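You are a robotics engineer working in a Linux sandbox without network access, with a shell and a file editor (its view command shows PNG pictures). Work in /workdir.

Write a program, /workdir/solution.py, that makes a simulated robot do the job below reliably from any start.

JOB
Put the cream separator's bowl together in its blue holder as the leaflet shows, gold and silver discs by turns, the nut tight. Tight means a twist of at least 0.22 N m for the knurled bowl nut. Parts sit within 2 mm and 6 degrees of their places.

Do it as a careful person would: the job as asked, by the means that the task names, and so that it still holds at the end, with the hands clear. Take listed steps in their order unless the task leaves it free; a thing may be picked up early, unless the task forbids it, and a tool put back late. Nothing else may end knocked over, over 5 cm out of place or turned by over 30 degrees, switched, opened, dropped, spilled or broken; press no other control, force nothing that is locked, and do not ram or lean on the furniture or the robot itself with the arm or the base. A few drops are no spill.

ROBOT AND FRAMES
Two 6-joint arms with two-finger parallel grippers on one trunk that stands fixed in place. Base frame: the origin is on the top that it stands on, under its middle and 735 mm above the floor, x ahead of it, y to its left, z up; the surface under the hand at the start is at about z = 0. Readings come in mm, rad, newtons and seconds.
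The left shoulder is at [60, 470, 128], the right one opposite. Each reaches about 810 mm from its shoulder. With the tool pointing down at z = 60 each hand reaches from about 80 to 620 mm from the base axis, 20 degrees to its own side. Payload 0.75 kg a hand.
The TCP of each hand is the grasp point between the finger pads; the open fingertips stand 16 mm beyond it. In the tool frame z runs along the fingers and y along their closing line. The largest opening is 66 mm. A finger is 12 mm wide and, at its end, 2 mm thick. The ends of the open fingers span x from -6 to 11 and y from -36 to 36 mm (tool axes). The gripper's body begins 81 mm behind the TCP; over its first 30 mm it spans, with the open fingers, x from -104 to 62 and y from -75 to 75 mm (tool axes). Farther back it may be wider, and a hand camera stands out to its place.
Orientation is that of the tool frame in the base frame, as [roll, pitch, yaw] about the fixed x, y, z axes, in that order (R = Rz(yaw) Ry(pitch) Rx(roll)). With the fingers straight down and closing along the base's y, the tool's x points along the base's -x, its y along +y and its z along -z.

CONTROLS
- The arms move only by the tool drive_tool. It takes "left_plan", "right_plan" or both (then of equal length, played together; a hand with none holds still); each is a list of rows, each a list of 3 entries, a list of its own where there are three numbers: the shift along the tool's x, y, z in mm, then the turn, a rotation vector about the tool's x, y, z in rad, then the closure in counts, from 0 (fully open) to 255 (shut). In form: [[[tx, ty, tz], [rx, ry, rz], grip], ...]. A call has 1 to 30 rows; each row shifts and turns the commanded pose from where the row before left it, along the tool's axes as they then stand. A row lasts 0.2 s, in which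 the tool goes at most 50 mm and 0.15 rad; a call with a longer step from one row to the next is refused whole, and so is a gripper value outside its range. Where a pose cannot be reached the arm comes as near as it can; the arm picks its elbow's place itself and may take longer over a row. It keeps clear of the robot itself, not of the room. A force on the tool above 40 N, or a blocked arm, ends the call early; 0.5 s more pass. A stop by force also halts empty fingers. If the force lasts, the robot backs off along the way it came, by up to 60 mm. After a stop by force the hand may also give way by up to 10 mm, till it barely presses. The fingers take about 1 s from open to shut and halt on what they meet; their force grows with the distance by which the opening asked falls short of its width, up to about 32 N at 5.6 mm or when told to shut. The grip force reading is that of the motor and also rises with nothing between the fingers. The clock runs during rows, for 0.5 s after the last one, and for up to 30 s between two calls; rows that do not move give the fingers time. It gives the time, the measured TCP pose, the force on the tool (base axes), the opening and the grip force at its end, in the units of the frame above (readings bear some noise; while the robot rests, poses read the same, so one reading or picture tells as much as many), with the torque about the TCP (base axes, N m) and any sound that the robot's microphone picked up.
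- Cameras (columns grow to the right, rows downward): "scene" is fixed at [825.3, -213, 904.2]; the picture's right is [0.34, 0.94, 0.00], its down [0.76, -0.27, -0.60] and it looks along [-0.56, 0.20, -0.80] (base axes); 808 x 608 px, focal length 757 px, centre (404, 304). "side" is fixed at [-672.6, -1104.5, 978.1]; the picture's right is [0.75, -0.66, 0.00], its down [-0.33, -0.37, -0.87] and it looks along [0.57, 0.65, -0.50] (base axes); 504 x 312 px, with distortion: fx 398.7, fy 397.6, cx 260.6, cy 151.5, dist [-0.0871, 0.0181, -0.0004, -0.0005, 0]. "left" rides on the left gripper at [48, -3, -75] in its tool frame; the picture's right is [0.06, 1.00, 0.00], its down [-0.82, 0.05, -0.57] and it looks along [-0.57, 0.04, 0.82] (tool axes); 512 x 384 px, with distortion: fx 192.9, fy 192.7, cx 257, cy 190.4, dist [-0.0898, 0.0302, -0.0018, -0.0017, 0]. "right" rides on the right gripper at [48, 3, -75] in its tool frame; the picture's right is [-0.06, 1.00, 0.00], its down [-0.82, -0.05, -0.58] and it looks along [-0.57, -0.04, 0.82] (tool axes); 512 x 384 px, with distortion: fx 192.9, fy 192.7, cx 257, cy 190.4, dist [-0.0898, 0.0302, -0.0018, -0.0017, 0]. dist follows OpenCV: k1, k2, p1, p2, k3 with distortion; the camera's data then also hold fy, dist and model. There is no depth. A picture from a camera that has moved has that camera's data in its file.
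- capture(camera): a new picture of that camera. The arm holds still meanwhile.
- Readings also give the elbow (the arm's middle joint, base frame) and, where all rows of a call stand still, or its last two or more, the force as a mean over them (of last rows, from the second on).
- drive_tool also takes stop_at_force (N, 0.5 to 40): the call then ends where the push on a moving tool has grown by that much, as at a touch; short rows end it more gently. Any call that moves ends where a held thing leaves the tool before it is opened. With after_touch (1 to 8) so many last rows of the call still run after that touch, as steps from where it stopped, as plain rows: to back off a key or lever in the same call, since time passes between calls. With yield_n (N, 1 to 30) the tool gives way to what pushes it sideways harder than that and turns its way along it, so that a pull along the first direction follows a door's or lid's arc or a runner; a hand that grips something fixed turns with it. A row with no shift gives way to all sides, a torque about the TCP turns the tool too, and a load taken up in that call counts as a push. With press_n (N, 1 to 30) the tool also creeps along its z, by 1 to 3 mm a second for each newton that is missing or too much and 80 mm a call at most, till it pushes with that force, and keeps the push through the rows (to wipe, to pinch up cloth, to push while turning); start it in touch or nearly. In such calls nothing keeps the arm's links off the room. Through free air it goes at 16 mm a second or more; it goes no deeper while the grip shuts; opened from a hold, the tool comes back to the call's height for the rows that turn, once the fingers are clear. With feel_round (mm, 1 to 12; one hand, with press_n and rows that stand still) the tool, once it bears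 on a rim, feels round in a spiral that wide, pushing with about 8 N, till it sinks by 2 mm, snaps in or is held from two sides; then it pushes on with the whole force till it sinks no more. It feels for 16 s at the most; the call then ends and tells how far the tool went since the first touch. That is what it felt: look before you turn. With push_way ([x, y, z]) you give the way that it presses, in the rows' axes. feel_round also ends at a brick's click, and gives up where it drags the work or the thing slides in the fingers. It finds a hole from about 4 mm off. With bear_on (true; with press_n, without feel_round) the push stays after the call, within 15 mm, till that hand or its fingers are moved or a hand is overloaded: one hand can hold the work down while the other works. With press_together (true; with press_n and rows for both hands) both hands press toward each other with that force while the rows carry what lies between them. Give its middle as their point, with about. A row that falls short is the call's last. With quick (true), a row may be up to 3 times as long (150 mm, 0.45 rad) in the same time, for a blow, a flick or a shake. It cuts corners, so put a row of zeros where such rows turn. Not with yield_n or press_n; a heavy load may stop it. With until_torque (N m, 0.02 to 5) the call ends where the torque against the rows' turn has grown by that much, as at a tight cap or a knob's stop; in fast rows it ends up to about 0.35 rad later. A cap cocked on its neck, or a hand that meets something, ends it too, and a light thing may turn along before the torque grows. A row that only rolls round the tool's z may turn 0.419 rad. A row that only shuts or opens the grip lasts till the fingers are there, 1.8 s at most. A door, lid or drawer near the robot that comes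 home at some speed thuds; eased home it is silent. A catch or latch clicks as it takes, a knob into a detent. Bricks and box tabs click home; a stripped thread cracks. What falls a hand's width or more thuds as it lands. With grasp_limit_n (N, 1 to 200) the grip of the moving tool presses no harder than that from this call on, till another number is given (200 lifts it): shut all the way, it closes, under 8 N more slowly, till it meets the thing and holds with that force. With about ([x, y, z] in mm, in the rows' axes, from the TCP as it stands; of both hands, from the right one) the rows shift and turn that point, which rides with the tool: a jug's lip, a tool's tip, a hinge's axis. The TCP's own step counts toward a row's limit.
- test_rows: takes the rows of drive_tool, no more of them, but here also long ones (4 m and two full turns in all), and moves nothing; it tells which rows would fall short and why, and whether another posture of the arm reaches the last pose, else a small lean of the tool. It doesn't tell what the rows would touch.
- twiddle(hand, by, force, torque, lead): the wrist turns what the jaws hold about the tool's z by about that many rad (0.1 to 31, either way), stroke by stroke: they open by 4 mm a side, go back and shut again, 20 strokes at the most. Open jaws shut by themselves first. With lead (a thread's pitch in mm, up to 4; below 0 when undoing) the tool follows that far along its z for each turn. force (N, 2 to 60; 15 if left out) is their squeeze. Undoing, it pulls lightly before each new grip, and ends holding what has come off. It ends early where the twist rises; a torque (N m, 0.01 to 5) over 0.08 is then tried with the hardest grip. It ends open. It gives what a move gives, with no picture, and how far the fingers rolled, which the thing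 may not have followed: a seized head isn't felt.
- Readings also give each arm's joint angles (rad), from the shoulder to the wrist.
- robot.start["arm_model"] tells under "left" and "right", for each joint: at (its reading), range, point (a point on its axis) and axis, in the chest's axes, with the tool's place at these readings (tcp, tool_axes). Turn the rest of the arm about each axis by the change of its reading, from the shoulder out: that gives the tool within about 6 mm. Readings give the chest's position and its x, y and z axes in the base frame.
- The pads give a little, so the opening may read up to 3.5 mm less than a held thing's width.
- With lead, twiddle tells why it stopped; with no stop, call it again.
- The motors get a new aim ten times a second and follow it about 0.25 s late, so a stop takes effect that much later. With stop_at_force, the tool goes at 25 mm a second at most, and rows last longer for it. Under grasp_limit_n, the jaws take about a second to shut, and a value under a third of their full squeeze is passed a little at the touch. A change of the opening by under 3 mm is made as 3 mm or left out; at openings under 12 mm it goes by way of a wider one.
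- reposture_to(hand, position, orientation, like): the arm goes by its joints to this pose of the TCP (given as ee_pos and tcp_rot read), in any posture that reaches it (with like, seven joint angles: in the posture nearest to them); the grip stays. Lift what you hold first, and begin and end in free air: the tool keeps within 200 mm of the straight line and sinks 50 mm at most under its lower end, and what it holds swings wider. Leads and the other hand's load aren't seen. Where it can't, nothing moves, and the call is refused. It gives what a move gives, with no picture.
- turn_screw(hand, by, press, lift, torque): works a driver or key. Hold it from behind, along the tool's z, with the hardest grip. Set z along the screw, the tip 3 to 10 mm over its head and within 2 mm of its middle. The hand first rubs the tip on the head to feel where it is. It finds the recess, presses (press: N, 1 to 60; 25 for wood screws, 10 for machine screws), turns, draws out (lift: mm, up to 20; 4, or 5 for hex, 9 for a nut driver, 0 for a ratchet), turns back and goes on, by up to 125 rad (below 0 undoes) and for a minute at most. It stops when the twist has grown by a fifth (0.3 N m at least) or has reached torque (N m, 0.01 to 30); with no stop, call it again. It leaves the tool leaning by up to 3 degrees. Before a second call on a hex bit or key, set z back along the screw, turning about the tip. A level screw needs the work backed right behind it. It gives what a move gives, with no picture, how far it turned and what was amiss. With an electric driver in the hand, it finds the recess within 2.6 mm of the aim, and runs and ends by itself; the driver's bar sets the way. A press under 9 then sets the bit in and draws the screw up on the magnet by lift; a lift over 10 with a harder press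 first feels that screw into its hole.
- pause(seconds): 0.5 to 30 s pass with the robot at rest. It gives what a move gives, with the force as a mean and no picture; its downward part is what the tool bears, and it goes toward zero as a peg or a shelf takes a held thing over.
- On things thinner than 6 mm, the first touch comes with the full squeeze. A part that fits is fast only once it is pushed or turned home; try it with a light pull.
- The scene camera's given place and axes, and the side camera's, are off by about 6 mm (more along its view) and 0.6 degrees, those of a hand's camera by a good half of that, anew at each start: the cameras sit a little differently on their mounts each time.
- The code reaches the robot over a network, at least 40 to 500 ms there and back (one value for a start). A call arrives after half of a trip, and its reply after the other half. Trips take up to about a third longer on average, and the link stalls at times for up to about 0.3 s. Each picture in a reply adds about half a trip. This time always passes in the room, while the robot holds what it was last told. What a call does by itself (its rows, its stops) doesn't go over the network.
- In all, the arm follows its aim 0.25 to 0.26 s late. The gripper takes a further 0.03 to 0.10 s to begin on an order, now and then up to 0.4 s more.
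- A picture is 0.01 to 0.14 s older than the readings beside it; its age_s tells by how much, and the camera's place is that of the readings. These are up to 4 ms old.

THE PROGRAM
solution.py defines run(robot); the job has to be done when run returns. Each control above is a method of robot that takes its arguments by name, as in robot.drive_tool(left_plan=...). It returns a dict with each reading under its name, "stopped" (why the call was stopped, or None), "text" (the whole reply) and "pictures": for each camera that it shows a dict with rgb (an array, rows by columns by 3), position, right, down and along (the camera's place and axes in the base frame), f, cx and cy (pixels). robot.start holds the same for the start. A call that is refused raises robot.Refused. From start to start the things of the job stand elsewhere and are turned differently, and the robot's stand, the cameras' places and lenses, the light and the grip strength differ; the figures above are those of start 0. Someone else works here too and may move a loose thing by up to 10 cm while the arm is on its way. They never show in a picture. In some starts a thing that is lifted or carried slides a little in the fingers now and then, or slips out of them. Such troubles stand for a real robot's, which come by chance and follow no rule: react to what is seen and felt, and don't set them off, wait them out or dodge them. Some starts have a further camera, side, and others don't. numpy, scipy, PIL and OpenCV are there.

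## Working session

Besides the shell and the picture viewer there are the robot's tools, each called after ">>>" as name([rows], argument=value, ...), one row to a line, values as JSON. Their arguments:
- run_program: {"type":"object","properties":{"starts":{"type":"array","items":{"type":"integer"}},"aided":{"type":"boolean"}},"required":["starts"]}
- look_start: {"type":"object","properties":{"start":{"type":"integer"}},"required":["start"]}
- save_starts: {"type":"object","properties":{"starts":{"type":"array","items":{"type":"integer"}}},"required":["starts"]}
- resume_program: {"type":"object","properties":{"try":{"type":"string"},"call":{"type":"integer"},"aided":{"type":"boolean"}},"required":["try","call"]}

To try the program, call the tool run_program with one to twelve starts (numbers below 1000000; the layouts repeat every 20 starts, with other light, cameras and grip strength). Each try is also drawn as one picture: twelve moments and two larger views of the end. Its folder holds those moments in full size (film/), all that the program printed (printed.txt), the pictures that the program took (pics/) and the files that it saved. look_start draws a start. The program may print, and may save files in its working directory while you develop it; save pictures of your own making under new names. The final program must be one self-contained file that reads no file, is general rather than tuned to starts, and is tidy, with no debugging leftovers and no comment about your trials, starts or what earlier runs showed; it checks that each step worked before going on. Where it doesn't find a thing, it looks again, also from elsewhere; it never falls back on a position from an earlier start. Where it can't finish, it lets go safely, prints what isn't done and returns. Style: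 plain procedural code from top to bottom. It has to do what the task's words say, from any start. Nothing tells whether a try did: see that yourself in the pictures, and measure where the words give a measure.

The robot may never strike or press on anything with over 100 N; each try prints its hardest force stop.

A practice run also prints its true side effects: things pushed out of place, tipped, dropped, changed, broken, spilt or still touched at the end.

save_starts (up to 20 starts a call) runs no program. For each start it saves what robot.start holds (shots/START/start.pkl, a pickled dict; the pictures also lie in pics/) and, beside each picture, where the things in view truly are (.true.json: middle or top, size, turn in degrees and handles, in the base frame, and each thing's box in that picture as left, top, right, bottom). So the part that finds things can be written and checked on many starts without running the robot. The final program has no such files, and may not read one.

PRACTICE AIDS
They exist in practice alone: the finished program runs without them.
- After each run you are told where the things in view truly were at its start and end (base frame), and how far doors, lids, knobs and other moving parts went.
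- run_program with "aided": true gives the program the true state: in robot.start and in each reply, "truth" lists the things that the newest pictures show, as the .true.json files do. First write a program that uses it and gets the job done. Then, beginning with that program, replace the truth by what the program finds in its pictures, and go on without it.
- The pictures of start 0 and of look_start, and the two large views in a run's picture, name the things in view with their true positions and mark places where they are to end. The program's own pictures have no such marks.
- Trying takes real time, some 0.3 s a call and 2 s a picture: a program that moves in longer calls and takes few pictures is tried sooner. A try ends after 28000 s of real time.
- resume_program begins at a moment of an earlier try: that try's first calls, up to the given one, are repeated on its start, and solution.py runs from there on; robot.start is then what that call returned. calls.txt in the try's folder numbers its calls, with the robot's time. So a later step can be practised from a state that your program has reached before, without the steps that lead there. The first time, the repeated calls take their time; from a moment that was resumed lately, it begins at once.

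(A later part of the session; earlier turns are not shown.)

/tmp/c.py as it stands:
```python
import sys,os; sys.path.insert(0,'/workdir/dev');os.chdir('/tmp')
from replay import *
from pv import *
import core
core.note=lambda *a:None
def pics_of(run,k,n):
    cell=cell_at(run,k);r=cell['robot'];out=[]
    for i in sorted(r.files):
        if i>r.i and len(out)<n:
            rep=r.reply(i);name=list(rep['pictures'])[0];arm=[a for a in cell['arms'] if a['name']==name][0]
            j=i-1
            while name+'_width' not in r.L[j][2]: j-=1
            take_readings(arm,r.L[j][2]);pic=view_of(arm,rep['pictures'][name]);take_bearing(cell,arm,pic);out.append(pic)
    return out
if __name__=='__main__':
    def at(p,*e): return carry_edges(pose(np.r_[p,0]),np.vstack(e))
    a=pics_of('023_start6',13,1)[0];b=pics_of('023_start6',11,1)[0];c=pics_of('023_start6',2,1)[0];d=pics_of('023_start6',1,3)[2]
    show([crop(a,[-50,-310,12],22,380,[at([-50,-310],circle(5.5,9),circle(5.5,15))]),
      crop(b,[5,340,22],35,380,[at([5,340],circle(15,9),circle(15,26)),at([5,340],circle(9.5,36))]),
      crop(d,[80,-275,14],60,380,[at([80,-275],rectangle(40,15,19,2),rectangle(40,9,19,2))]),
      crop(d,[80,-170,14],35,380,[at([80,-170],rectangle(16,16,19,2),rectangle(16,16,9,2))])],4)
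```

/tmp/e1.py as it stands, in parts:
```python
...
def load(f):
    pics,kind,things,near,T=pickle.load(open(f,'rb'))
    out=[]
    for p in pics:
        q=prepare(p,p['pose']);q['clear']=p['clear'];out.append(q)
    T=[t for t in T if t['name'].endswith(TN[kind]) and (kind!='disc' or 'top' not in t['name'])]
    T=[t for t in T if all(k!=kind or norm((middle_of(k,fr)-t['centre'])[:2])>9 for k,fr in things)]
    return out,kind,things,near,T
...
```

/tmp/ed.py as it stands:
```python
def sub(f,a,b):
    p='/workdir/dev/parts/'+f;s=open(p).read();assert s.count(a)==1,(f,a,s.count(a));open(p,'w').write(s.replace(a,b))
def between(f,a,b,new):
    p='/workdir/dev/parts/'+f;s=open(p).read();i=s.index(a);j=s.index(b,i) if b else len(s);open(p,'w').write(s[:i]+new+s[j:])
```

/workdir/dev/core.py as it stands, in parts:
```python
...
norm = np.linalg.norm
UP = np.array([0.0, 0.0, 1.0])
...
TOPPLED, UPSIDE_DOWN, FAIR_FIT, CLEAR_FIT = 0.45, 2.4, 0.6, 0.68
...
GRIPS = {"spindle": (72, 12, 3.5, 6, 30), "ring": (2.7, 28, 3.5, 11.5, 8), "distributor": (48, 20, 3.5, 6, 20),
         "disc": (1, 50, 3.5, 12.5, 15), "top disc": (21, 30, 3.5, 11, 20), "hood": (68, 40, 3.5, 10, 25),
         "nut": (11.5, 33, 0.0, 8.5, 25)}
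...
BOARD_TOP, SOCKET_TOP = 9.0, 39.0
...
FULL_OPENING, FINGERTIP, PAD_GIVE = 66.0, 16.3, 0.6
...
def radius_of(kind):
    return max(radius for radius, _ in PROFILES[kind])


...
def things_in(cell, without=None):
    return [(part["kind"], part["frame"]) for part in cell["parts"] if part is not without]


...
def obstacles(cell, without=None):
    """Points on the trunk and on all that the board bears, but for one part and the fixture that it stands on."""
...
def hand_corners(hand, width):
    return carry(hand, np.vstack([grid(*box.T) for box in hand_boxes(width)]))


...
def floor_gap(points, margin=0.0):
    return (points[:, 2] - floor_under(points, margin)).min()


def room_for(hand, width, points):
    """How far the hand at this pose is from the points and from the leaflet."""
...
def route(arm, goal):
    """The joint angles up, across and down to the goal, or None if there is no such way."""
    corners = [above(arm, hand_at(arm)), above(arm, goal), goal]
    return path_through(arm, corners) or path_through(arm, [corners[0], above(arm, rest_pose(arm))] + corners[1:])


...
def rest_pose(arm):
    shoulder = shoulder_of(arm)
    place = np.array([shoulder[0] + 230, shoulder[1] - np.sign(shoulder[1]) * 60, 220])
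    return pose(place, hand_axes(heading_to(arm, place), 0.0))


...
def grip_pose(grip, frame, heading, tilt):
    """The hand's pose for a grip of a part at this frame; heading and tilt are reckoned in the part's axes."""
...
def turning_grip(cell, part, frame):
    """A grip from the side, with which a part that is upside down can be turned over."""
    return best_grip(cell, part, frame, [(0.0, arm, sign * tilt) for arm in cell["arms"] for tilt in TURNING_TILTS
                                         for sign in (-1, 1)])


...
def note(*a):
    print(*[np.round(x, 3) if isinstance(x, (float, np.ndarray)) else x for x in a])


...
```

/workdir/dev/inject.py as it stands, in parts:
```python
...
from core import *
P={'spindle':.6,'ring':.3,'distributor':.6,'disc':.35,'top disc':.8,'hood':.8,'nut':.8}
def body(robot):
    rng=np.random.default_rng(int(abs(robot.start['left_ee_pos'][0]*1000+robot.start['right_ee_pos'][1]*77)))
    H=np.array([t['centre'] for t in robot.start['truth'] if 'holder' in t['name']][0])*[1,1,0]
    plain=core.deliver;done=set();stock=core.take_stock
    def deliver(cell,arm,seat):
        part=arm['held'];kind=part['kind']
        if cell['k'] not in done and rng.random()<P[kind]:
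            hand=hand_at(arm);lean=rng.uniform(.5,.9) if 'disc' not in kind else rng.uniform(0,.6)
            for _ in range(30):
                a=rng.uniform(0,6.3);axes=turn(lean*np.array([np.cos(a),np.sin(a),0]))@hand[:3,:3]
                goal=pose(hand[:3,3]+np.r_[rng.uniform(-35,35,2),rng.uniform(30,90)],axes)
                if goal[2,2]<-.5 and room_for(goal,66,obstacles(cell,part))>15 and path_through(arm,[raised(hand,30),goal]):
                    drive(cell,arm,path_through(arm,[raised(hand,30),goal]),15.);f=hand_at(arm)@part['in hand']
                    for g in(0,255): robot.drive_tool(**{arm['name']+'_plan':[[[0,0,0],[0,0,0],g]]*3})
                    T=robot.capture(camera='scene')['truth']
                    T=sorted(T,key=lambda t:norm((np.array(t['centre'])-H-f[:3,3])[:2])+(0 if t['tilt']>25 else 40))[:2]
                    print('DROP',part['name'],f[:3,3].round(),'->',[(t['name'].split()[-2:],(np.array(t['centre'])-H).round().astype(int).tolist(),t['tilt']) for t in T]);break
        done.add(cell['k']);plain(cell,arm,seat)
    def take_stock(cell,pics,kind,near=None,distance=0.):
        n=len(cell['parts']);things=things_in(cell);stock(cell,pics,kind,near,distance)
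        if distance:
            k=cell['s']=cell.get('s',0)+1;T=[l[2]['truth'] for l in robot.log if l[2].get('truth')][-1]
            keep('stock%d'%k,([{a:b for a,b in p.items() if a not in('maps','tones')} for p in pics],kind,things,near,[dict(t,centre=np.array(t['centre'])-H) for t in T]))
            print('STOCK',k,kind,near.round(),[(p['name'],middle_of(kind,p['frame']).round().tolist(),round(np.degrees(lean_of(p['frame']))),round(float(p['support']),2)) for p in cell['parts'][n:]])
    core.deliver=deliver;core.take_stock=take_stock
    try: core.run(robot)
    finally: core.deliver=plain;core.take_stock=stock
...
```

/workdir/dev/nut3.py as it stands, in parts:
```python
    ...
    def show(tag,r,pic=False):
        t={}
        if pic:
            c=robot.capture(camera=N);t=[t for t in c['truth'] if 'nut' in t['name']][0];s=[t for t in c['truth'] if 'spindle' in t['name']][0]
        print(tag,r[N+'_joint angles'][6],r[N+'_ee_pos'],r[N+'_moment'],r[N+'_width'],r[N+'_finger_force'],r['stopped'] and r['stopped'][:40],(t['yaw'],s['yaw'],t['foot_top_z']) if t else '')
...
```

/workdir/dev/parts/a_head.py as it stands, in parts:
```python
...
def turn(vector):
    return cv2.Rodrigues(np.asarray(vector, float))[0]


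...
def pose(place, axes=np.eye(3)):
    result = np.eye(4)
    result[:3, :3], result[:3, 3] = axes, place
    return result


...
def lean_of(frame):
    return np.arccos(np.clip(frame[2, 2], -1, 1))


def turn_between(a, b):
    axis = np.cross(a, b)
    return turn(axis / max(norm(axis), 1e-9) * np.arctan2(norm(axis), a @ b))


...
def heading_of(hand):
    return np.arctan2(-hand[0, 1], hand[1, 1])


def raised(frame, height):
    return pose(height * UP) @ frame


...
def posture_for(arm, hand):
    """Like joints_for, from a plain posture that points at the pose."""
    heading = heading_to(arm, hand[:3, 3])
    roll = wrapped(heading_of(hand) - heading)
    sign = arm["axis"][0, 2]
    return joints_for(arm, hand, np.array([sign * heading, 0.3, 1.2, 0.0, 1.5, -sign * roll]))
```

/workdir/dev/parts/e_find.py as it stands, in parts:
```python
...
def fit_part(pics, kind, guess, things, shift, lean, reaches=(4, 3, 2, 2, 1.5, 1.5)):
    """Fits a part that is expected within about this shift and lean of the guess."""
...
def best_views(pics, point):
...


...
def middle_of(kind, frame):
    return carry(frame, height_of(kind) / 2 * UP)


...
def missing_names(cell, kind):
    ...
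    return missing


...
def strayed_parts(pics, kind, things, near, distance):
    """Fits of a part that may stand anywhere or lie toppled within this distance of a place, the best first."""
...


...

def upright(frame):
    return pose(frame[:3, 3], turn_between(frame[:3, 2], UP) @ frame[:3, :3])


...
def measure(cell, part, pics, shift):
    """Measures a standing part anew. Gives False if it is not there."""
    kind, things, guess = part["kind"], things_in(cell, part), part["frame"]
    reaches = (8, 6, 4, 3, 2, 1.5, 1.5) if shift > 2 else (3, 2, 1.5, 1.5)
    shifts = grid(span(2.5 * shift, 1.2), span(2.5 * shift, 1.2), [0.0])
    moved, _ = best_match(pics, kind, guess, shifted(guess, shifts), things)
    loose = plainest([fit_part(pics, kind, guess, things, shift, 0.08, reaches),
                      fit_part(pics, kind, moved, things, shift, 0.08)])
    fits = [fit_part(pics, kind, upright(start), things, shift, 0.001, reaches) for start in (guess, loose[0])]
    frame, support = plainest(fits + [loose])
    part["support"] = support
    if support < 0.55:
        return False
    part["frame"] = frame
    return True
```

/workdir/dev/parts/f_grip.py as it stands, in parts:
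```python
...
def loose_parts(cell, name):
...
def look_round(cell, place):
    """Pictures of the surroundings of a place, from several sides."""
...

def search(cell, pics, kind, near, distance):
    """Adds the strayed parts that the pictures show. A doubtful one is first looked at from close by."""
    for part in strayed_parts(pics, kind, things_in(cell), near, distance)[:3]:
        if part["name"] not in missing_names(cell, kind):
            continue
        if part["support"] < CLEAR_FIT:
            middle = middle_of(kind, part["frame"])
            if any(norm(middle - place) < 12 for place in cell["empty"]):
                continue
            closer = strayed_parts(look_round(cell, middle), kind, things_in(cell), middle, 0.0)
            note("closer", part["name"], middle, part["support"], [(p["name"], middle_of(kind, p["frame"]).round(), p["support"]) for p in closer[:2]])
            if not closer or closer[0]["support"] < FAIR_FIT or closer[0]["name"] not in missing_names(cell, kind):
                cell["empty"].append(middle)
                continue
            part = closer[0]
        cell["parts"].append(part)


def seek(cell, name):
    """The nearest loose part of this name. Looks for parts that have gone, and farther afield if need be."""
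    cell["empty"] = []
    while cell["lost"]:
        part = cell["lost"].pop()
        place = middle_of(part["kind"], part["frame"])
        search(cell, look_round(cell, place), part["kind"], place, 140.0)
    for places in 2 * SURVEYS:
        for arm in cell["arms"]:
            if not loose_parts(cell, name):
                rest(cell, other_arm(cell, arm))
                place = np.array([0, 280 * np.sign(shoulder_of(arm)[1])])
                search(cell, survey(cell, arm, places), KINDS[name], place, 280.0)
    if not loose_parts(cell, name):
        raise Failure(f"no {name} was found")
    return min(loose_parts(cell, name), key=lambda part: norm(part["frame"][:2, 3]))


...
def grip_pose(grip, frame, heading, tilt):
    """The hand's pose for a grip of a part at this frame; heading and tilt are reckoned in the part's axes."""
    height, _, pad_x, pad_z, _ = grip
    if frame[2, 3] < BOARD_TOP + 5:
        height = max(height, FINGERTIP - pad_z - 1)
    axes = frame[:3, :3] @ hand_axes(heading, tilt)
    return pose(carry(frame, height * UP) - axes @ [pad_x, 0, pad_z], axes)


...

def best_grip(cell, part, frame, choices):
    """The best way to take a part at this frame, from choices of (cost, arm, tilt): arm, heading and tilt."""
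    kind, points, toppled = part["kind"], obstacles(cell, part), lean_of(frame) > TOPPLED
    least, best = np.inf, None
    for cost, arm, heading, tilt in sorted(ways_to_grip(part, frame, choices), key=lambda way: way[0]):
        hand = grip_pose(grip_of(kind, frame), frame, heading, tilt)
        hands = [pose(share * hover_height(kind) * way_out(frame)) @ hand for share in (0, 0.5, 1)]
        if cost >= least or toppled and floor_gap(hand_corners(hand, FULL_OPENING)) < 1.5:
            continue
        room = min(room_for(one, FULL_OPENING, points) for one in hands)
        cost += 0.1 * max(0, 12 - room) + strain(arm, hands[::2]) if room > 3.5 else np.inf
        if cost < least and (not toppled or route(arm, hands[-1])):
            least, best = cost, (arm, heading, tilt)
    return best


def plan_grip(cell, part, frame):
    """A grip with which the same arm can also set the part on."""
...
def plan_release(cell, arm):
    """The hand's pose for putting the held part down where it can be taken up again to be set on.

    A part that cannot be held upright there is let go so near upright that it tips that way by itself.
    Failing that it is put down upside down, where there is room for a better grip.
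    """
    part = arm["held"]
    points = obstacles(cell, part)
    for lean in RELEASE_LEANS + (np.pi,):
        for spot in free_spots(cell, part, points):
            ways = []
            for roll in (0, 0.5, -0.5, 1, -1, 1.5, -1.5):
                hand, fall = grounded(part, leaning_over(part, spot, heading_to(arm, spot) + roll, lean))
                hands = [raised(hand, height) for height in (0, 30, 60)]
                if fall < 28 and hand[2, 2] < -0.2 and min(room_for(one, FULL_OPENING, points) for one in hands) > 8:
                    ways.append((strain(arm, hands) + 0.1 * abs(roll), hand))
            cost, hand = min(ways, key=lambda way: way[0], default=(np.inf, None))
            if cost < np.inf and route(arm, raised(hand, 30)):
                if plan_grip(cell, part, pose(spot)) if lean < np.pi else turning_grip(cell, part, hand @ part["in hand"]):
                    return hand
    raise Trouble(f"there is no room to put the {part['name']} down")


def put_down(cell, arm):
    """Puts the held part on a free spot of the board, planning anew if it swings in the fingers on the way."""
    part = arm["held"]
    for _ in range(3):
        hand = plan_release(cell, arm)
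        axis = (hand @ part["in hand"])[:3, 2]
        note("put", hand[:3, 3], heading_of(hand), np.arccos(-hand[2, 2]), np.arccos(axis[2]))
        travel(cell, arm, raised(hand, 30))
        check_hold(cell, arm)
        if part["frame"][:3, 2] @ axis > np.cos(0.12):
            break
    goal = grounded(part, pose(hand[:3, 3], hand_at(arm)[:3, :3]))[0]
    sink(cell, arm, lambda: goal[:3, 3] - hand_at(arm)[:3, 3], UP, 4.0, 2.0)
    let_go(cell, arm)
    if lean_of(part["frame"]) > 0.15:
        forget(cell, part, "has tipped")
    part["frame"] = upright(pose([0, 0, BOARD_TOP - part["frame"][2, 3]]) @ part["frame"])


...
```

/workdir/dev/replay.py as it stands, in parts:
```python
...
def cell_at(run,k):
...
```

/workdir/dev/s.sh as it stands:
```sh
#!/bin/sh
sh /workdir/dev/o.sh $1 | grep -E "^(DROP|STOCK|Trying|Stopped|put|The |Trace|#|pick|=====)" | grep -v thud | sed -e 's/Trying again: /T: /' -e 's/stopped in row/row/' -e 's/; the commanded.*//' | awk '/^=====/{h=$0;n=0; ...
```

View /workdir/runs/031_start118/film.png

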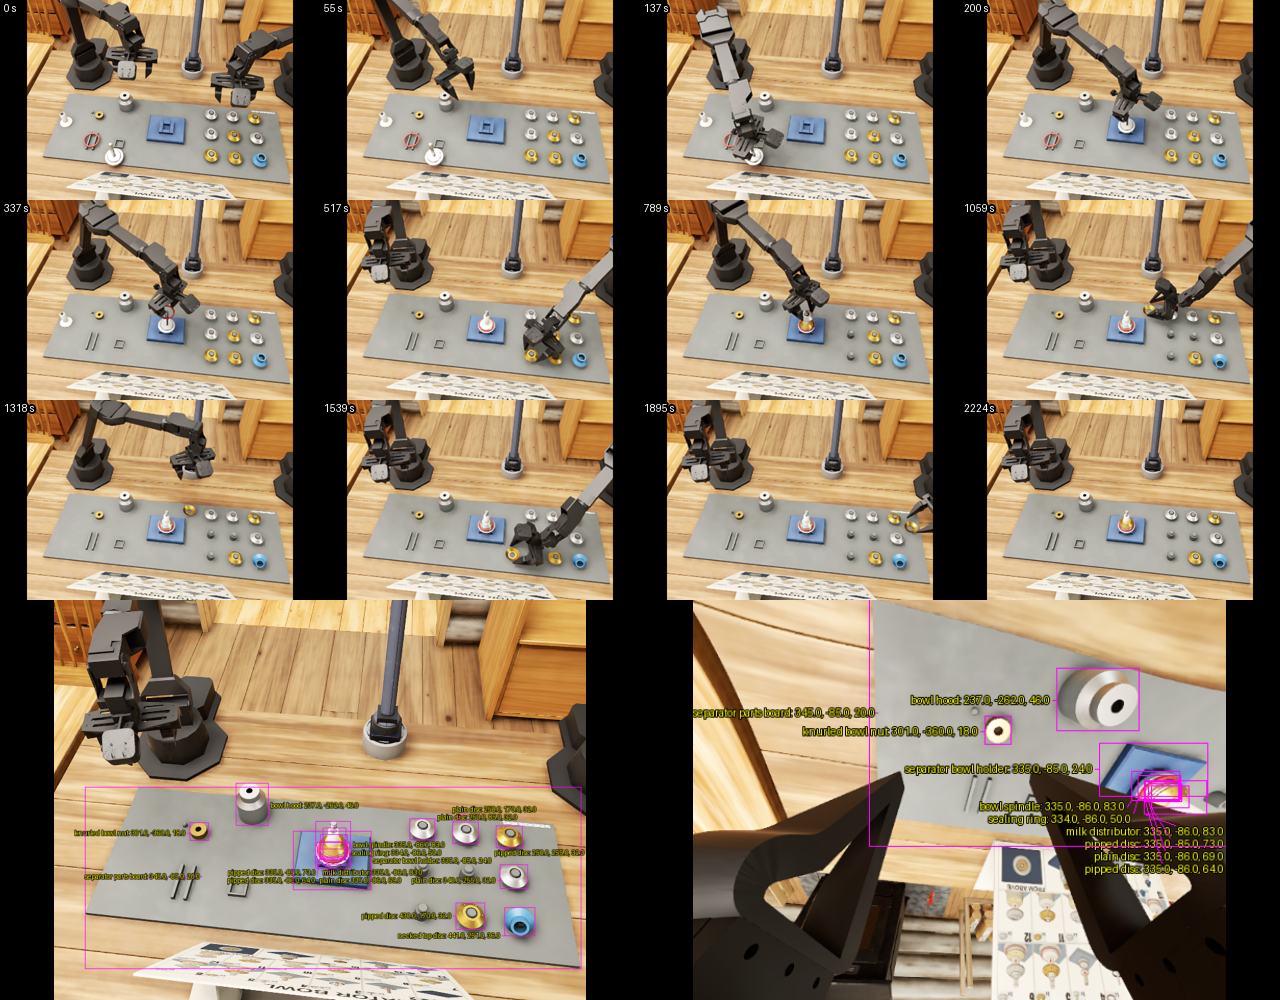

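```bash
cd /workdir; grep -n -A14 "pick gold disc left -1.178 0.48 \[-38.48" runs/031_start118/out.txt | cut -c1-150; python3 - <<'E'
import pickle,numpy as np
L=pickle.load(open('runs/031_start118/log.pkl','rb'));last=None
for i,l in enumerate(L):
    for t in l[2].get('truth') or []:
        if 'top disc' in t['name'] and (t['centre'],t['tilt'])!=last: last=(t['centre'],t['tilt']);print(i,last,l[0])
print([ (i,l[1].get('grasp_limit_n')) for i,l in enumerate(L) if l[1].get('grasp_limit_n')])
E
cat > /tmp/b.py <<'E'
from c import *
cell=cell_at('031_start118',5)
for a in cell['arms']: a['q']=posture_for(a,rest_pose(a))
for z,lean,yaw in [(21.1,np.pi,0),(21.0,3.123,.1),(21.0,3.123,1.1),(20.6,3.1,2.13)]:
  for xy in [(-100,84),(-100.6,82.1),(-99,84),(93,104)]:
    part={'name':'gold disc','kind':'disc','frame':pose([*xy,z],turn(yaw*UP)@turn([0,lean,0])),'seated':False}
    g=turning_grip(cell,part,part['frame']);print(z,lean,xy,g and (g[0]['name'],round(g[1],2),g[2]),end='  ')
    if g:
        hand=grip_pose(GRIPS['disc'],part['frame'],g[1],g[2]);print('gap %.1f room %.1f'%(floor_gap(hand_corners(hand,66)),room_for(hand,66,obstacles(cell,part))),'heading %.2f'%heading_of(hand),posture_for(g[0],hand),end='')
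    print()
E
cd /tmp; python3 b.py
```

```text
320:pick gold disc left -1.178 0.48 [-38.48 410.35   9.5 ] 0.0
321-   . [  0.09   0.43 -19.88] 0.0 1
322-   . [ -0.54   0.56 -16.97] 0.0 1
323-   . [ -0.29  -1.34 -12.16] 0.0 1
324-   . [ -0.64  -1.42 -10.16] 1.5 1
325-   . [-0.5  -0.36 -4.48] 1.4 1
326-   . [-0.97  0.47 -3.73] 8.5 1
327-   . [-2.01  2.5  -3.85] 21.1 1
328-Trying again: the gold disc could not be reached.
329-pick gold disc left -1.178 0.48 [-38.43 410.43   9.7 ] 0.0
330-   . [  2.62   2.4  -18.13] 0.6 1
331-   . [  0.68  -0.12 -13.09] 0.0 1
332-   . [ -0.92   0.33 -10.18] 0.0 1
333-   . [ 0.29 -0.05 -5.59] 1.4 1
334-   . [-0.38 -0.03 -3.86] 5.8 1
0 ([432.0, 256.0, 39.0], 0) start
33 ([441.0, 251.0, 36.0], 53) drive_tool
[(32, 15), (88, 15), (147, 15), (181, 15), (216, 15), (252, 15), (292, 15), (336, 15), (372, 15), (407, 15), (453, 15), (569, 15)]
21.1 3.141592653589793 (-100, 84) ('right', np.float64(-0.98), -2.16)  gap 2.6 room 9.2 heading 0.98 [ 1.36  0.36  2.17 -2.41  0.43  2.69]
21.1 3.141592653589793 (-100.6, 82.1) ('right', np.float64(-0.98), -2.16)  gap 2.6 room 9.6 heading 0.98 [ 1.36  0.36  2.18 -2.42  0.44  2.7 ]
21.1 3.141592653589793 (-99, 84) ('right', np.float64(-0.98), -2.16)  gap 2.6 room 8.5 heading 0.98 [ 1.35  0.36  2.17 -2.42  0.43  2.69]
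21.1 3.141592653589793 (93, 104) ('left', np.float64(1.37), -2.24)  gap 2.7 room 6.4 heading -1.37 [ 0.69  0.58  1.68  1.44  0.53 -1.82]
21.0 3.123 (-100, 84) ('right', np.float64(-0.98), -2.16)  gap 1.9 room 7.3 heading 1.08 [ 1.31  0.36  2.19  0.46 -0.44 -0.29]
21.0 3.123 (-100.6, 82.1) ('right', np.float64(-0.98), -2.16)  gap 1.9 room 7.5 heading 1.08 [ 1.31  0.35  2.2   0.45 -0.45 -0.29]
21.0 3.123 (-99, 84) ('right', np.float64(-0.98), -2.16)  gap 1.9 room 6.3 heading 1.08 [ 1.31  0.36  2.19  0.45 -0.44 -0.29]
21.0 3.123 (93, 104) ('left', np.float64(1.77), -2.24)  gap 2.0 room 6.2 heading -1.67 [ 0.63  0.67  1.51  1.22  0.82 -1.83]
21.0 3.123 (-100, 84) ('right', np.float64(0.0), -2.16)  gap 2.5 room 6.1 heading 1.10 [ 1.3   0.36  2.2   0.36 -0.45 -0.21]
21.0 3.123 (-100.6, 82.1) ('right', np.float64(0.0), -2.16)  gap 2.5 room 6.6 heading 1.10 [ 1.3   0.35  2.21  0.36 -0.45 -0.2 ]
21.0 3.123 (-99, 84) ('right', np.float64(0.0), -2.16)  gap 2.5 room 5.3 heading 1.10 [ 1.29  0.36  2.2   0.36 -0.45 -0.2 ]
21.0 3.123 (93, 104) ('left', np.float64(2.75), -2.24)  gap 2.4 room 6.8 heading -1.65 [ 0.63  0.66  1.51  1.2   0.8  -1.8 ]
20.6 3.1 (-100, 84) None  
20.6 3.1 (-100.6, 82.1) None  
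20.6 3.1 (-99, 84) None  
20.6 3.1 (93, 104) ('left', np.float64(-2.75), -2.24)  gap 1.7 room 7.7 heading -1.40 [ 0.69  0.59  1.64  1.29  0.57 -1.69]
```

```bash
cd /tmp; cat > f2.py <<'E'
from ed import *
sub('e_find.py','''def upright(frame):
    return pose(frame[:3, 3], turn_between(frame[:3, 2], UP) @ frame[:3, :3])
''','''def levelled(frame):
    """The nearest pose that is upright or upside down."""
    return pose(frame[:3, 3], turn_between(frame[:3, 2], np.copysign(UP, frame[2, 2])) @ frame[:3, :3])
''')
sub('e_find.py','fit_part(pics, kind, upright(start), things','fit_part(pics, kind, levelled(start), things')
sub('f_grip.py','part["frame"] = upright(pose(','part["frame"] = levelled(pose(')
sub('f_grip.py','''        height = max(height, FINGERTIP - pad_z - 1)
''','''        height = max(height, (FINGERTIP - pad_z) * np.cos(tilt) + 5 * abs(np.sin(tilt)) - 1)
''')
sub('f_grip.py','''    if frame[2, 3] < BOARD_TOP + 5:
''','''    if frame[2, 3] < BOARD_TOP + 5 and lean_of(frame) < TOPPLED:
''')
between('f_grip.py','def search(','def seek(','''def search(cell, pics, kind, near, distance):
    """Adds the strayed parts that the pictures show. A doubtful one is first looked at from close by."""
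    for part in strayed_parts(pics, kind, things_in(cell), near, distance)[:3]:
        middle, views = middle_of(kind, part["frame"]), pics
        if part["name"] not in missing_names(cell, kind):
            continue
        if part["support"] < CLEAR_FIT:
            if any(norm(middle - place) < 12 for place in cell["looked at"]):
                continue
            cell["looked at"].append(middle)
            views = look_round(cell, middle)
            note("doubt", part["name"], middle, part["support"])
            part = next(iter(strayed_parts(views, kind, things_in(cell), middle, 0.0)), None)
        if part and part["support"] > FAIR_FIT and part["name"] in missing_names(cell, kind):
            note("found", part["name"], middle_of(kind, part["frame"]), lean_of(part["frame"]), part["support"])
            measure(cell, part, best_views(views, middle_of(kind, part["frame"])) or views, 1.5)
            cell["parts"].append(part)


''')
sub('f_grip.py','cell["empty"] = []','cell["looked at"] = []')
sub('f_grip.py','''            if cost < np.inf and route(arm, raised(hand, 30)):
                if plan_grip(cell, part, pose(spot)) if lean < np.pi else turning_grip(cell, part, hand @ part["in hand"]):
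                    return hand
''','''            if cost < np.inf and route(arm, raised(hand, 30)):
                sunk = raised(hand, -0.5) @ part["in hand"]
                if turning_grip(cell, part, sunk) if lean == np.pi else plan_grip(cell, part, pose(spot)):
                    return hand
''')
E
python3 f2.py && sh /workdir/dev/build.sh; cd /workdir; python3 dev/res2.py 030_start118 5 27 279
```

```text
030_start118 426
```

>>> resume_program(try="030_start118", call=426, aided=true)

```text
start 118: the program ran to its end; ended at 1209 s after 156 calls; force stops 0; side effects: none; picture: runs/032_start118/film.png
truly, at the start (base frame, mm): bowl spindle middle [474.0, -259.0, 64.0], turned 98.0 degrees; sealing ring middle [415.0, -360.0, 22.0], turned -90.0 degrees; milk distributor middle [342.0, -487.0, 39.0], turned 135.0 degrees; pipped disc middle [340.0, 170.0, 32.0], turned -90.0 degrees; plain disc middle [250.0, 85.0, 32.0], turned -90.0 degrees; pipped disc middle [250.0, 255.0, 32.0], turned -90.0 degrees; plain disc middle [340.0, 85.0, 32.0], turned -90.0 degrees; pipped disc middle [430.0, 170.0, 32.0], turned -90.0 degrees; plain disc middle [340.0, 255.0, 32.0], turned -90.0 degrees; pipped disc middle [430.0, 85.0, 32.0], turned -90.0 degrees; plain disc middle [250.0, 170.0, 32.0], turned -90.0 degrees; necked top disc middle [430.0, 255.0, 39.0], turned -90.0 degrees; bowl hood middle [237.0, -262.0, 46.0], turned 16.0 degrees; knurled bowl nut middle [301.0, -360.0, 18.0], turned 18.0 degrees; separator bowl holder middle [335.0, -85.0, 24.0], turned -90.0 degrees; separator parts board middle [345.0, -85.0, 20.0], turned -90.0 degrees
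truly, at the end (base frame, mm): bowl spindle middle [335.0, -86.0, 83.0], turned 90.0 degrees; sealing ring middle [334.0, -86.0, 50.0], turned -53.0 degrees; milk distributor middle [335.0, -86.0, 83.0], turned 137.0 degrees; pipped disc middle [335.0, -86.0, 73.0], turned -93.0 degrees; plain disc middle [250.0, 85.0, 32.0], turned -90.0 degrees; pipped disc middle [250.0, 255.0, 32.0], turned -90.0 degrees; plain disc middle [335.0, -86.0, 69.0], turned 178.0 degrees; pipped disc middle [430.0, 170.0, 32.0], turned -90.0 degrees; plain disc middle [340.0, 255.0, 32.0], turned -90.0 degrees; pipped disc middle [335.0, -86.0, 64.0], turned -166.0 degrees; plain disc middle [250.0, 170.0, 32.0], turned -90.0 degrees; necked top disc middle [483.0, 273.0, 22.0], turned -53.0 degrees; bowl hood middle [237.0, -262.0, 46.0], turned 16.0 degrees; knurled bowl nut middle [301.0, -360.0, 18.0], turned 18.0 degrees; separator bowl holder middle [335.0, -85.0, 24.0], turned -90.0 degrees; separator parts board middle [345.0, -85.0, 20.0], turned -90.0 degrees
None calls 157 cpu 55
```

```bash
cd /workdir; grep -vE "^   \.|shake|  down|  near|  at" runs/032_start118/out.txt | cut -c1-200 | head -40
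```

```text
===== 5 gold disc # 1
found gold disc [ 55.25 313.6   16.13] 3.005 0.79075885
pick gold disc left -1.374 -2.64 [ 54.23 314.27  21.96] 3.141
pick gold disc left -1.374 -2.64 [ 54.3  314.36  21.86] 3.141
put [-100.69   84.19   31.14] -1.204 0.479 3.136
found gold disc [-99.78  82.05  14.74] 3.071 0.80843747
pick gold disc right -0.982 -2.16 [-99.49  82.19  21.21] 3.128
pick gold disc right -0.982 -2.16 [-99.31  81.98  21.32] 3.131
pick gold disc right -0.982 -2.16 [-99.6   81.46  21.64] 3.141
hold gold disc 0.74418604 [-0.57 -0.05 -0.06 -0.   -0.01  0.  ] 49.2
put [  14.47 -230.65   53.6 ] -0.953 0.99 1.16
found gold disc [  15.4  -235.33   15.23] 0.004 0.957
pick gold disc right 0.0 0.0 [  15.4  -235.31    9.6 ] 0.0
sits True gold disc [ 0.02 -0.63  0.09] 0.0 0.88751084
   TRUE #155 bowspi(0,-1) 28-137 t0 searin(-1,-1) 47-52 t180 mildis(0,-1) 53-113 t0 pipdis(0,-1) 58-70 t0 pladis(0,-1) 63-75 t0 pipdis(0,-1) 67-79 t0
```

```bash
cd /tmp; cat > f3.py <<'E'
from ed import *
sub('f_grip.py','''def best_grip(cell, part, frame, choices):
    """The best way to take a part at this frame, from choices of (cost, arm, tilt): arm, heading and tilt."""
''','''def is_covered(cell, part, frame):
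    """Whether lifting a part from this frame would upset a loose one whose rim overhangs it."""
    middle = middle_of(part["kind"], frame)
    for other in cell["parts"]:
        way = middle_of(other["kind"], other["frame"]) - middle
        overhangs = way[2] > 8 and norm(way[:2]) < radius_of(other["kind"]) + radius_of(part["kind"]) - 1
        if overhangs and "disc" in other["kind"] and other is not part and not other["seated"]:
            return True
    return False


def best_grip(cell, part, frame, choices):
    """The best way to take a part at this frame, from choices of (cost, arm, tilt): arm, heading and tilt."""
    if is_covered(cell, part, frame):
        return None
''')
sub('f_grip.py','''    return min(loose_parts(cell, name), key=lambda part: norm(part["frame"][:2, 3]))
''','''    return min(loose_parts(cell, name), key=lambda part: norm(part["frame"][:2, 3]) * (1 + lean_of(part["frame"])))
''')
sub('f_grip.py','"""The nearest loose part of this name. Looks','"""The handiest loose part of this name. Looks')
E
python3 f3.py && sh /workdir/dev/build.sh; cd /workdir; python3 - <<'E'
s=open('dev/inject.py').read()
s=s.replace("P={'spindle':.6,'ring':.3,'distributor':.6,'disc':.35,'top disc':.8,'hood':.8,'nut':.8}","P={'spindle':.4,'ring':.3,'distributor':.5,'disc':.1,'top disc':.7,'hood':.7,'nut':.7}")
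s=s.replace('stock=core.take_stock','stock=core.search').replace('core.take_stock=','core.search=').replace('rng.uniform(30,90)','rng.uniform(15,60)').replace('rng.uniform(-35,35,2)','rng.uniform(-25,25,2)')
open('dev/inject.py','w').write(s)
E
cp dev/inject.py solution.py; sed -i 's/DROP|STOCK|/DROP|STOCK|doubt|/' dev/s.sh; cat dev/o.sh
```

```text
#!/bin/sh
# compact view of out.txt: sink steps joined on one line
python3 - "$@" <<'P'
import sys,re
L=open('/workdir/runs/%s/out.txt'%sys.argv[1]).read().split('\n');steps=len(sys.argv)>2 and sys.argv[2]=='s';buf=[]
for l in L:
    l=re.sub(r' +',' ',l).replace('[ ','[').replace(' ]',']');l=re.sub(r'(\.\d\d)\d+',r'\1',l)
    if l.startswith(' . '):
        v=[float(x) for x in re.findall(r'-?[\d.]+',l[3:])];buf.append('%.1f,%.1f,%.0f'%tuple(v[:3]));continue
    if buf and steps: print('    ',' '.join(buf))
    buf=[]
    print(l[:400])
P
```

>>> run_program(starts=[101,102,104,108,110,112], aided=true)

```text
start 101: the program ran to its end; ended at 467 s after 139 calls; force stops 0; side effects: none; picture: runs/033_start101/film.png
truly, at the start (base frame, mm): bowl spindle middle [457.0, 82.0, 64.0], turned 57.0 degrees; sealing ring middle [415.0, -210.0, 22.0], turned -90.0 degrees; milk distributor middle [367.0, -374.0, 39.0], turned -142.0 degrees; pipped disc middle [340.0, 320.0, 32.0], turned -90.0 degrees; plain disc middle [250.0, 235.0, 32.0], turned -90.0 degrees; pipped disc middle [250.0, 405.0, 32.0], turned -90.0 degrees; plain disc middle [340.0, 235.0, 32.0], turned -90.0 degrees; pipped disc middle [430.0, 320.0, 32.0], turned -90.0 degrees; plain disc middle [340.0, 405.0, 32.0], turned -90.0 degrees; pipped disc middle [430.0, 235.0, 32.0], turned -90.0 degrees; plain disc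 middle [250.0, 320.0, 32.0], turned -90.0 degrees; necked top disc middle [430.0, 405.0, 39.0], turned -90.0 degrees; bowl hood middle [239.0, -124.0, 46.0], turned -179.0 degrees; knurled bowl nut middle [263.0, -201.0, 18.0], turned 132.0 degrees; separator bowl holder middle [335.0, 65.0, 24.0], turned -90.0 degrees; separator parts board middle [345.0, 65.0, 20.0], turned -90.0 degrees
truly, at the end (base frame, mm): bowl spindle middle [457.0, 82.0, 64.0], turned 57.0 degrees; sealing ring middle [415.0, -210.0, 22.0], turned -90.0 degrees; milk distributor middle [367.0, -374.0, 39.0], turned -142.0 degrees; pipped disc middle [340.0, 320.0, 32.0], turned -90.0 degrees; plain disc middle [250.0, 235.0, 32.0], turned -90.0 degrees; pipped disc middle [250.0, 405.0, 32.0], turned -90.0 degrees; plain disc middle [340.0, 235.0, 32.0], turned -90.0 degrees; pipped disc middle [430.0, 320.0, 32.0], turned -90.0 degrees; plain disc middle [340.0, 405.0, 32.0], turned -90.0 degrees; pipped disc middle [430.0, 235.0, 32.0], turned -90.0 degrees; plain disc middle [250.0, 320.0, 32.0], turned -90.0 degrees; necked top disc middle [430.0, 405.0, 39.0], turned -90.0 degrees; bowl hood middle [239.0, -124.0, 46.0], turned -179.0 degrees; knurled bowl nut middle [263.0, -201.0, 18.0], turned 132.0 degrees; separator bowl holder middle [335.0, 65.0, 24.0], turned -90.0 degrees; separator parts board middle [345.0, 65.0, 20.0], turned -90.0 degrees
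None calls 140 cpu 1119

start 102: the program ran to its end; ended at 501 s after 139 calls; force stops 0; side effects: none; picture: runs/033_start102/film.png
truly, at the start (base frame, mm): bowl spindle middle [360.0, -206.0, 64.0], turned 96.0 degrees; sealing ring middle [415.0, -360.0, 22.0], turned -90.0 degrees; milk distributor middle [481.0, -519.0, 39.0], turned 5.0 degrees; pipped disc middle [340.0, 170.0, 32.0], turned -90.0 degrees; plain disc middle [250.0, 85.0, 32.0], turned -90.0 degrees; pipped disc middle [250.0, 255.0, 32.0], turned -90.0 degrees; plain disc middle [340.0, 85.0, 32.0], turned -90.0 degrees; pipped disc middle [430.0, 170.0, 32.0], turned -90.0 degrees; plain disc middle [340.0, 255.0, 32.0], turned -90.0 degrees; pipped disc middle [430.0, 85.0, 32.0], turned -90.0 degrees; plain disc middle [250.0, 170.0, 32.0], turned -90.0 degrees; necked top disc middle [430.0, 255.0, 39.0], turned -90.0 degrees; bowl hood middle [234.0, -229.0, 46.0], turned -34.0 degrees; knurled bowl nut middle [269.0, -353.0, 18.0], turned 145.0 degrees; separator bowl holder middle [335.0, -85.0, 24.0], turned -90.0 degrees; separator parts board middle [345.0, -85.0, 20.0], turned -90.0 degrees
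truly, at the end (base frame, mm): bowl spindle middle [360.0, -206.0, 64.0], turned 96.0 degrees; sealing ring middle [415.0, -360.0, 22.0], turned -90.0 degrees; milk distributor middle [481.0, -519.0, 39.0], turned 5.0 degrees; pipped disc middle [340.0, 170.0, 32.0], turned -90.0 degrees; plain disc middle [250.0, 85.0, 32.0], turned -90.0 degrees; pipped disc middle [250.0, 255.0, 32.0], turned -90.0 degrees; plain disc middle [340.0, 85.0, 32.0], turned -90.0 degrees; pipped disc middle [430.0, 170.0, 32.0], turned -90.0 degrees; plain disc middle [340.0, 255.0, 32.0], turned -90.0 degrees; pipped disc middle [430.0, 85.0, 32.0], turned -90.0 degrees; plain disc middle [250.0, 170.0, 32.0], turned -90.0 degrees; necked top disc middle [430.0, 255.0, 39.0], turned -90.0 degrees; bowl hood middle [234.0, -229.0, 46.0], turned -34.0 degrees; knurled bowl nut middle [269.0, -353.0, 18.0], turned 145.0 degrees; separator bowl holder middle [335.0, -85.0, 24.0], turned -90.0 degrees; separator parts board middle [345.0, -85.0, 20.0], turned -90.0 degrees
None calls 140 cpu 1126

start 104: the program ran to its end; ended at 475 s after 139 calls; force stops 0; side effects: none; picture: runs/033_start104/film.png
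truly, at the start (base frame, mm): bowl spindle middle [327.0, -188.0, 64.0], turned -75.0 degrees; sealing ring middle [415.0, -260.0, 22.0], turned -90.0 degrees; milk distributor middle [489.0, -384.0, 39.0], turned -140.0 degrees; pipped disc middle [340.0, 270.0, 32.0], turned -90.0 degrees; plain disc middle [250.0, 185.0, 32.0], turned -90.0 degrees; pipped disc middle [250.0, 355.0, 32.0], turned -90.0 degrees; plain disc middle [340.0, 185.0, 32.0], turned -90.0 degrees; pipped disc middle [430.0, 270.0, 32.0], turned -90.0 degrees; plain disc middle [340.0, 355.0, 32.0], turned -90.0 degrees; pipped disc middle [430.0, 185.0, 32.0], turned -90.0 degrees; plain disc middle [250.0, 270.0, 32.0], turned -90.0 degrees; necked top disc middle [430.0, 355.0, 39.0], turned -90.0 degrees; bowl hood middle [198.0, -115.0, 46.0], turned -165.0 degrees; knurled bowl nut middle [285.0, -295.0, 18.0], turned -90.0 degrees; separator bowl holder middle [335.0, 15.0, 24.0], turned -90.0 degrees; separator parts board middle [345.0, 15.0, 20.0], turned -90.0 degrees
truly, at the end (base frame, mm): bowl spindle middle [327.0, -188.0, 64.0], turned -75.0 degrees; sealing ring middle [415.0, -260.0, 22.0], turned -90.0 degrees; milk distributor middle [489.0, -384.0, 39.0], turned -140.0 degrees; pipped disc middle [340.0, 270.0, 32.0], turned -90.0 degrees; plain disc middle [250.0, 185.0, 32.0], turned -90.0 degrees; pipped disc middle [250.0, 355.0, 32.0], turned -90.0 degrees; plain disc middle [340.0, 185.0, 32.0], turned -90.0 degrees; pipped disc middle [430.0, 270.0, 32.0], turned -90.0 degrees; plain disc middle [340.0, 355.0, 32.0], turned -90.0 degrees; pipped disc middle [430.0, 185.0, 32.0], turned -90.0 degrees; plain disc middle [250.0, 270.0, 32.0], turned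 -90.0 degrees; necked top disc middle [430.0, 355.0, 39.0], turned -90.0 degrees; bowl hood middle [198.0, -115.0, 46.0], turned -165.0 degrees; knurled bowl nut middle [285.0, -295.0, 18.0], turned -90.0 degrees; separator parts board middle [345.0, 15.0, 20.0], turned -90.0 degrees; separator bowl holder middle [335.0, 15.0, 24.0], turned -90.0 degrees
None calls 140 cpu 1108

start 108: the program ran to its end; ended at 483 s after 139 calls; force stops 0; side effects: none; picture: runs/033_start108/film.png
truly, at the start (base frame, mm): bowl spindle middle [458.0, -167.0, 64.0], turned -158.0 degrees; sealing ring middle [415.0, -260.0, 22.0], turned -90.0 degrees; milk distributor middle [332.0, -368.0, 39.0], turned 51.0 degrees; pipped disc middle [340.0, 270.0, 32.0], turned -90.0 degrees; plain disc middle [250.0, 185.0, 32.0], turned -90.0 degrees; pipped disc middle [250.0, 355.0, 32.0], turned -90.0 degrees; plain disc middle [340.0, 185.0, 32.0], turned -90.0 degrees; pipped disc middle [430.0, 270.0, 32.0], turned -90.0 degrees; plain disc middle [340.0, 355.0, 32.0], turned -90.0 degrees; pipped disc middle [430.0, 185.0, 32.0], turned -90.0 degrees; plain disc middle [250.0, 270.0, 32.0], turned -90.0 degrees; necked top disc middle [430.0, 355.0, 39.0], turned -90.0 degrees; bowl hood middle [285.0, -220.0, 46.0], turned 18.0 degrees; knurled bowl nut middle [285.0, -295.0, 18.0], turned -90.0 degrees; separator bowl holder middle [335.0, 15.0, 24.0], turned -90.0 degrees; separator parts board middle [345.0, 15.0, 20.0], turned -90.0 degrees
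truly, at the end (base frame, mm): bowl spindle middle [458.0, -167.0, 64.0], turned -158.0 degrees; sealing ring middle [415.0, -260.0, 22.0], turned -90.0 degrees; milk distributor middle [332.0, -368.0, 39.0], turned 51.0 degrees; pipped disc middle [340.0, 270.0, 32.0], turned -90.0 degrees; plain disc middle [250.0, 185.0, 32.0], turned -90.0 degrees; pipped disc middle [250.0, 355.0, 32.0], turned -90.0 degrees; plain disc middle [340.0, 185.0, 32.0], turned -90.0 degrees; pipped disc middle [430.0, 270.0, 32.0], turned -90.0 degrees; plain disc middle [340.0, 355.0, 32.0], turned -90.0 degrees; pipped disc middle [430.0, 185.0, 32.0], turned -90.0 degrees; plain disc middle [250.0, 270.0, 32.0], turned -90.0 degrees; necked top disc middle [430.0, 355.0, 39.0], turned -90.0 degrees; bowl hood middle [285.0, -220.0, 46.0], turned 18.0 degrees; knurled bowl nut middle [285.0, -295.0, 18.0], turned -90.0 degrees; separator parts board middle [345.0, 15.0, 20.0], turned -90.0 degrees; separator bowl holder middle [335.0, 15.0, 24.0], turned -90.0 degrees
None calls 140 cpu 1114

start 110: the program ran to its end; ended at 490 s after 139 calls; force stops 0; side effects: none; picture: runs/033_start110/film.png
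truly, at the start (base frame, mm): bowl spindle middle [458.0, -178.0, 64.0], turned -8.0 degrees; sealing ring middle [415.0, -260.0, 22.0], turned -90.0 degrees; milk distributor middle [476.0, -443.0, 35.0], turned -32.0 degrees; pipped disc middle [340.0, 270.0, 32.0], turned -90.0 degrees; plain disc middle [250.0, 185.0, 32.0], turned -90.0 degrees; pipped disc middle [250.0, 355.0, 32.0], turned -90.0 degrees; plain disc middle [340.0, 185.0, 32.0], turned -90.0 degrees; pipped disc middle [430.0, 270.0, 32.0], turned -90.0 degrees; plain disc middle [340.0, 355.0, 32.0], turned -90.0 degrees; pipped disc middle [430.0, 185.0, 32.0], turned -90.0 degrees; plain disc middle [250.0, 270.0, 32.0], turned -90.0 degrees; necked top disc middle [430.0, 355.0, 39.0], turned -90.0 degrees; bowl hood middle [210.0, -165.0, 46.0], turned -140.0 degrees; knurled bowl nut middle [260.0, -312.0, 18.0], turned -73.0 degrees; separator bowl holder middle [335.0, 15.0, 24.0], turned -90.0 degrees; separator parts board middle [345.0, 15.0, 20.0], turned -90.0 degrees
truly, at the end (base frame, mm): bowl spindle middle [458.0, -178.0, 64.0], turned -8.0 degrees; sealing ring middle [415.0, -260.0, 22.0], turned -90.0 degrees; milk distributor middle [476.0, -443.0, 35.0], turned -32.0 degrees; pipped disc middle [340.0, 270.0, 32.0], turned -90.0 degrees; plain disc middle [250.0, 185.0, 32.0], turned -90.0 degrees; pipped disc middle [250.0, 355.0, 32.0], turned -90.0 degrees; plain disc middle [340.0, 185.0, 32.0], turned -90.0 degrees; pipped disc middle [430.0, 270.0, 32.0], turned -90.0 degrees; plain disc middle [340.0, 355.0, 32.0], turned -90.0 degrees; pipped disc middle [430.0, 185.0, 32.0], turned -90.0 degrees; plain disc middle [250.0, 270.0, 32.0], turned -90.0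 degrees; necked top disc middle [430.0, 355.0, 39.0], turned -90.0 degrees; bowl hood middle [210.0, -165.0, 46.0], turned -140.0 degrees; knurled bowl nut middle [260.0, -312.0, 18.0], turned -73.0 degrees
None calls 140 cpu 1121

start 112: the program ran to its end; ended at 506 s after 139 calls; force stops 0; side effects: none; picture: runs/033_start112/film.png
truly, at the start (base frame, mm): bowl spindle middle [365.0, -139.0, 64.0], turned -29.0 degrees; sealing ring middle [415.0, -260.0, 22.0], turned -90.0 degrees; milk distributor middle [436.0, -439.0, 36.0], turned -72.0 degrees; pipped disc middle [340.0, 270.0, 32.0], turned -90.0 degrees; plain disc middle [250.0, 185.0, 32.0], turned -90.0 degrees; pipped disc middle [250.0, 355.0, 32.0], turned -90.0 degrees; plain disc middle [340.0, 185.0, 32.0], turned -90.0 degrees; pipped disc middle [430.0, 270.0, 32.0], turned -90.0 degrees; plain disc middle [340.0, 355.0, 32.0], turned -90.0 degrees; pipped disc middle [430.0, 185.0, 32.0], turned -90.0 degrees; plain disc middle [250.0, 270.0, 32.0], turned -90.0 degrees; necked top disc middle [430.0, 355.0, 39.0], turned -90.0 degrees; bowl hood middle [226.0, -157.0, 46.0], turned -43.0 degrees; knurled bowl nut middle [293.0, -333.0, 18.0], turned 87.0 degrees; separator bowl holder middle [335.0, 15.0, 24.0], turned -90.0 degrees; separator parts board middle [345.0, 15.0, 20.0], turned -90.0 degrees
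truly, at the end (base frame, mm): bowl spindle middle [365.0, -139.0, 64.0], turned -29.0 degrees; sealing ring middle [415.0, -260.0, 22.0], turned -90.0 degrees; milk distributor middle [436.0, -439.0, 36.0], turned -72.0 degrees; pipped disc middle [340.0, 270.0, 32.0], turned -90.0 degrees; plain disc middle [250.0, 185.0, 32.0], turned -90.0 degrees; pipped disc middle [250.0, 355.0, 32.0], turned -90.0 degrees; plain disc middle [340.0, 185.0, 32.0], turned -90.0 degrees; pipped disc middle [430.0, 270.0, 32.0], turned -90.0 degrees; plain disc middle [340.0, 355.0, 32.0], turned -90.0 degrees; pipped disc middle [430.0, 185.0, 32.0], turned -90.0 degrees; plain disc middle [250.0, 270.0, 32.0], turned -90.0 degrees; necked top disc middle [430.0, 355.0, 39.0], turned -90.0 degrees; bowl hood middle [226.0, -157.0, 46.0], turned -43.0 degrees; knurled bowl nut middle [293.0, -333.0, 18.0], turned 87.0 degrees
None calls 140 cpu 1127
```

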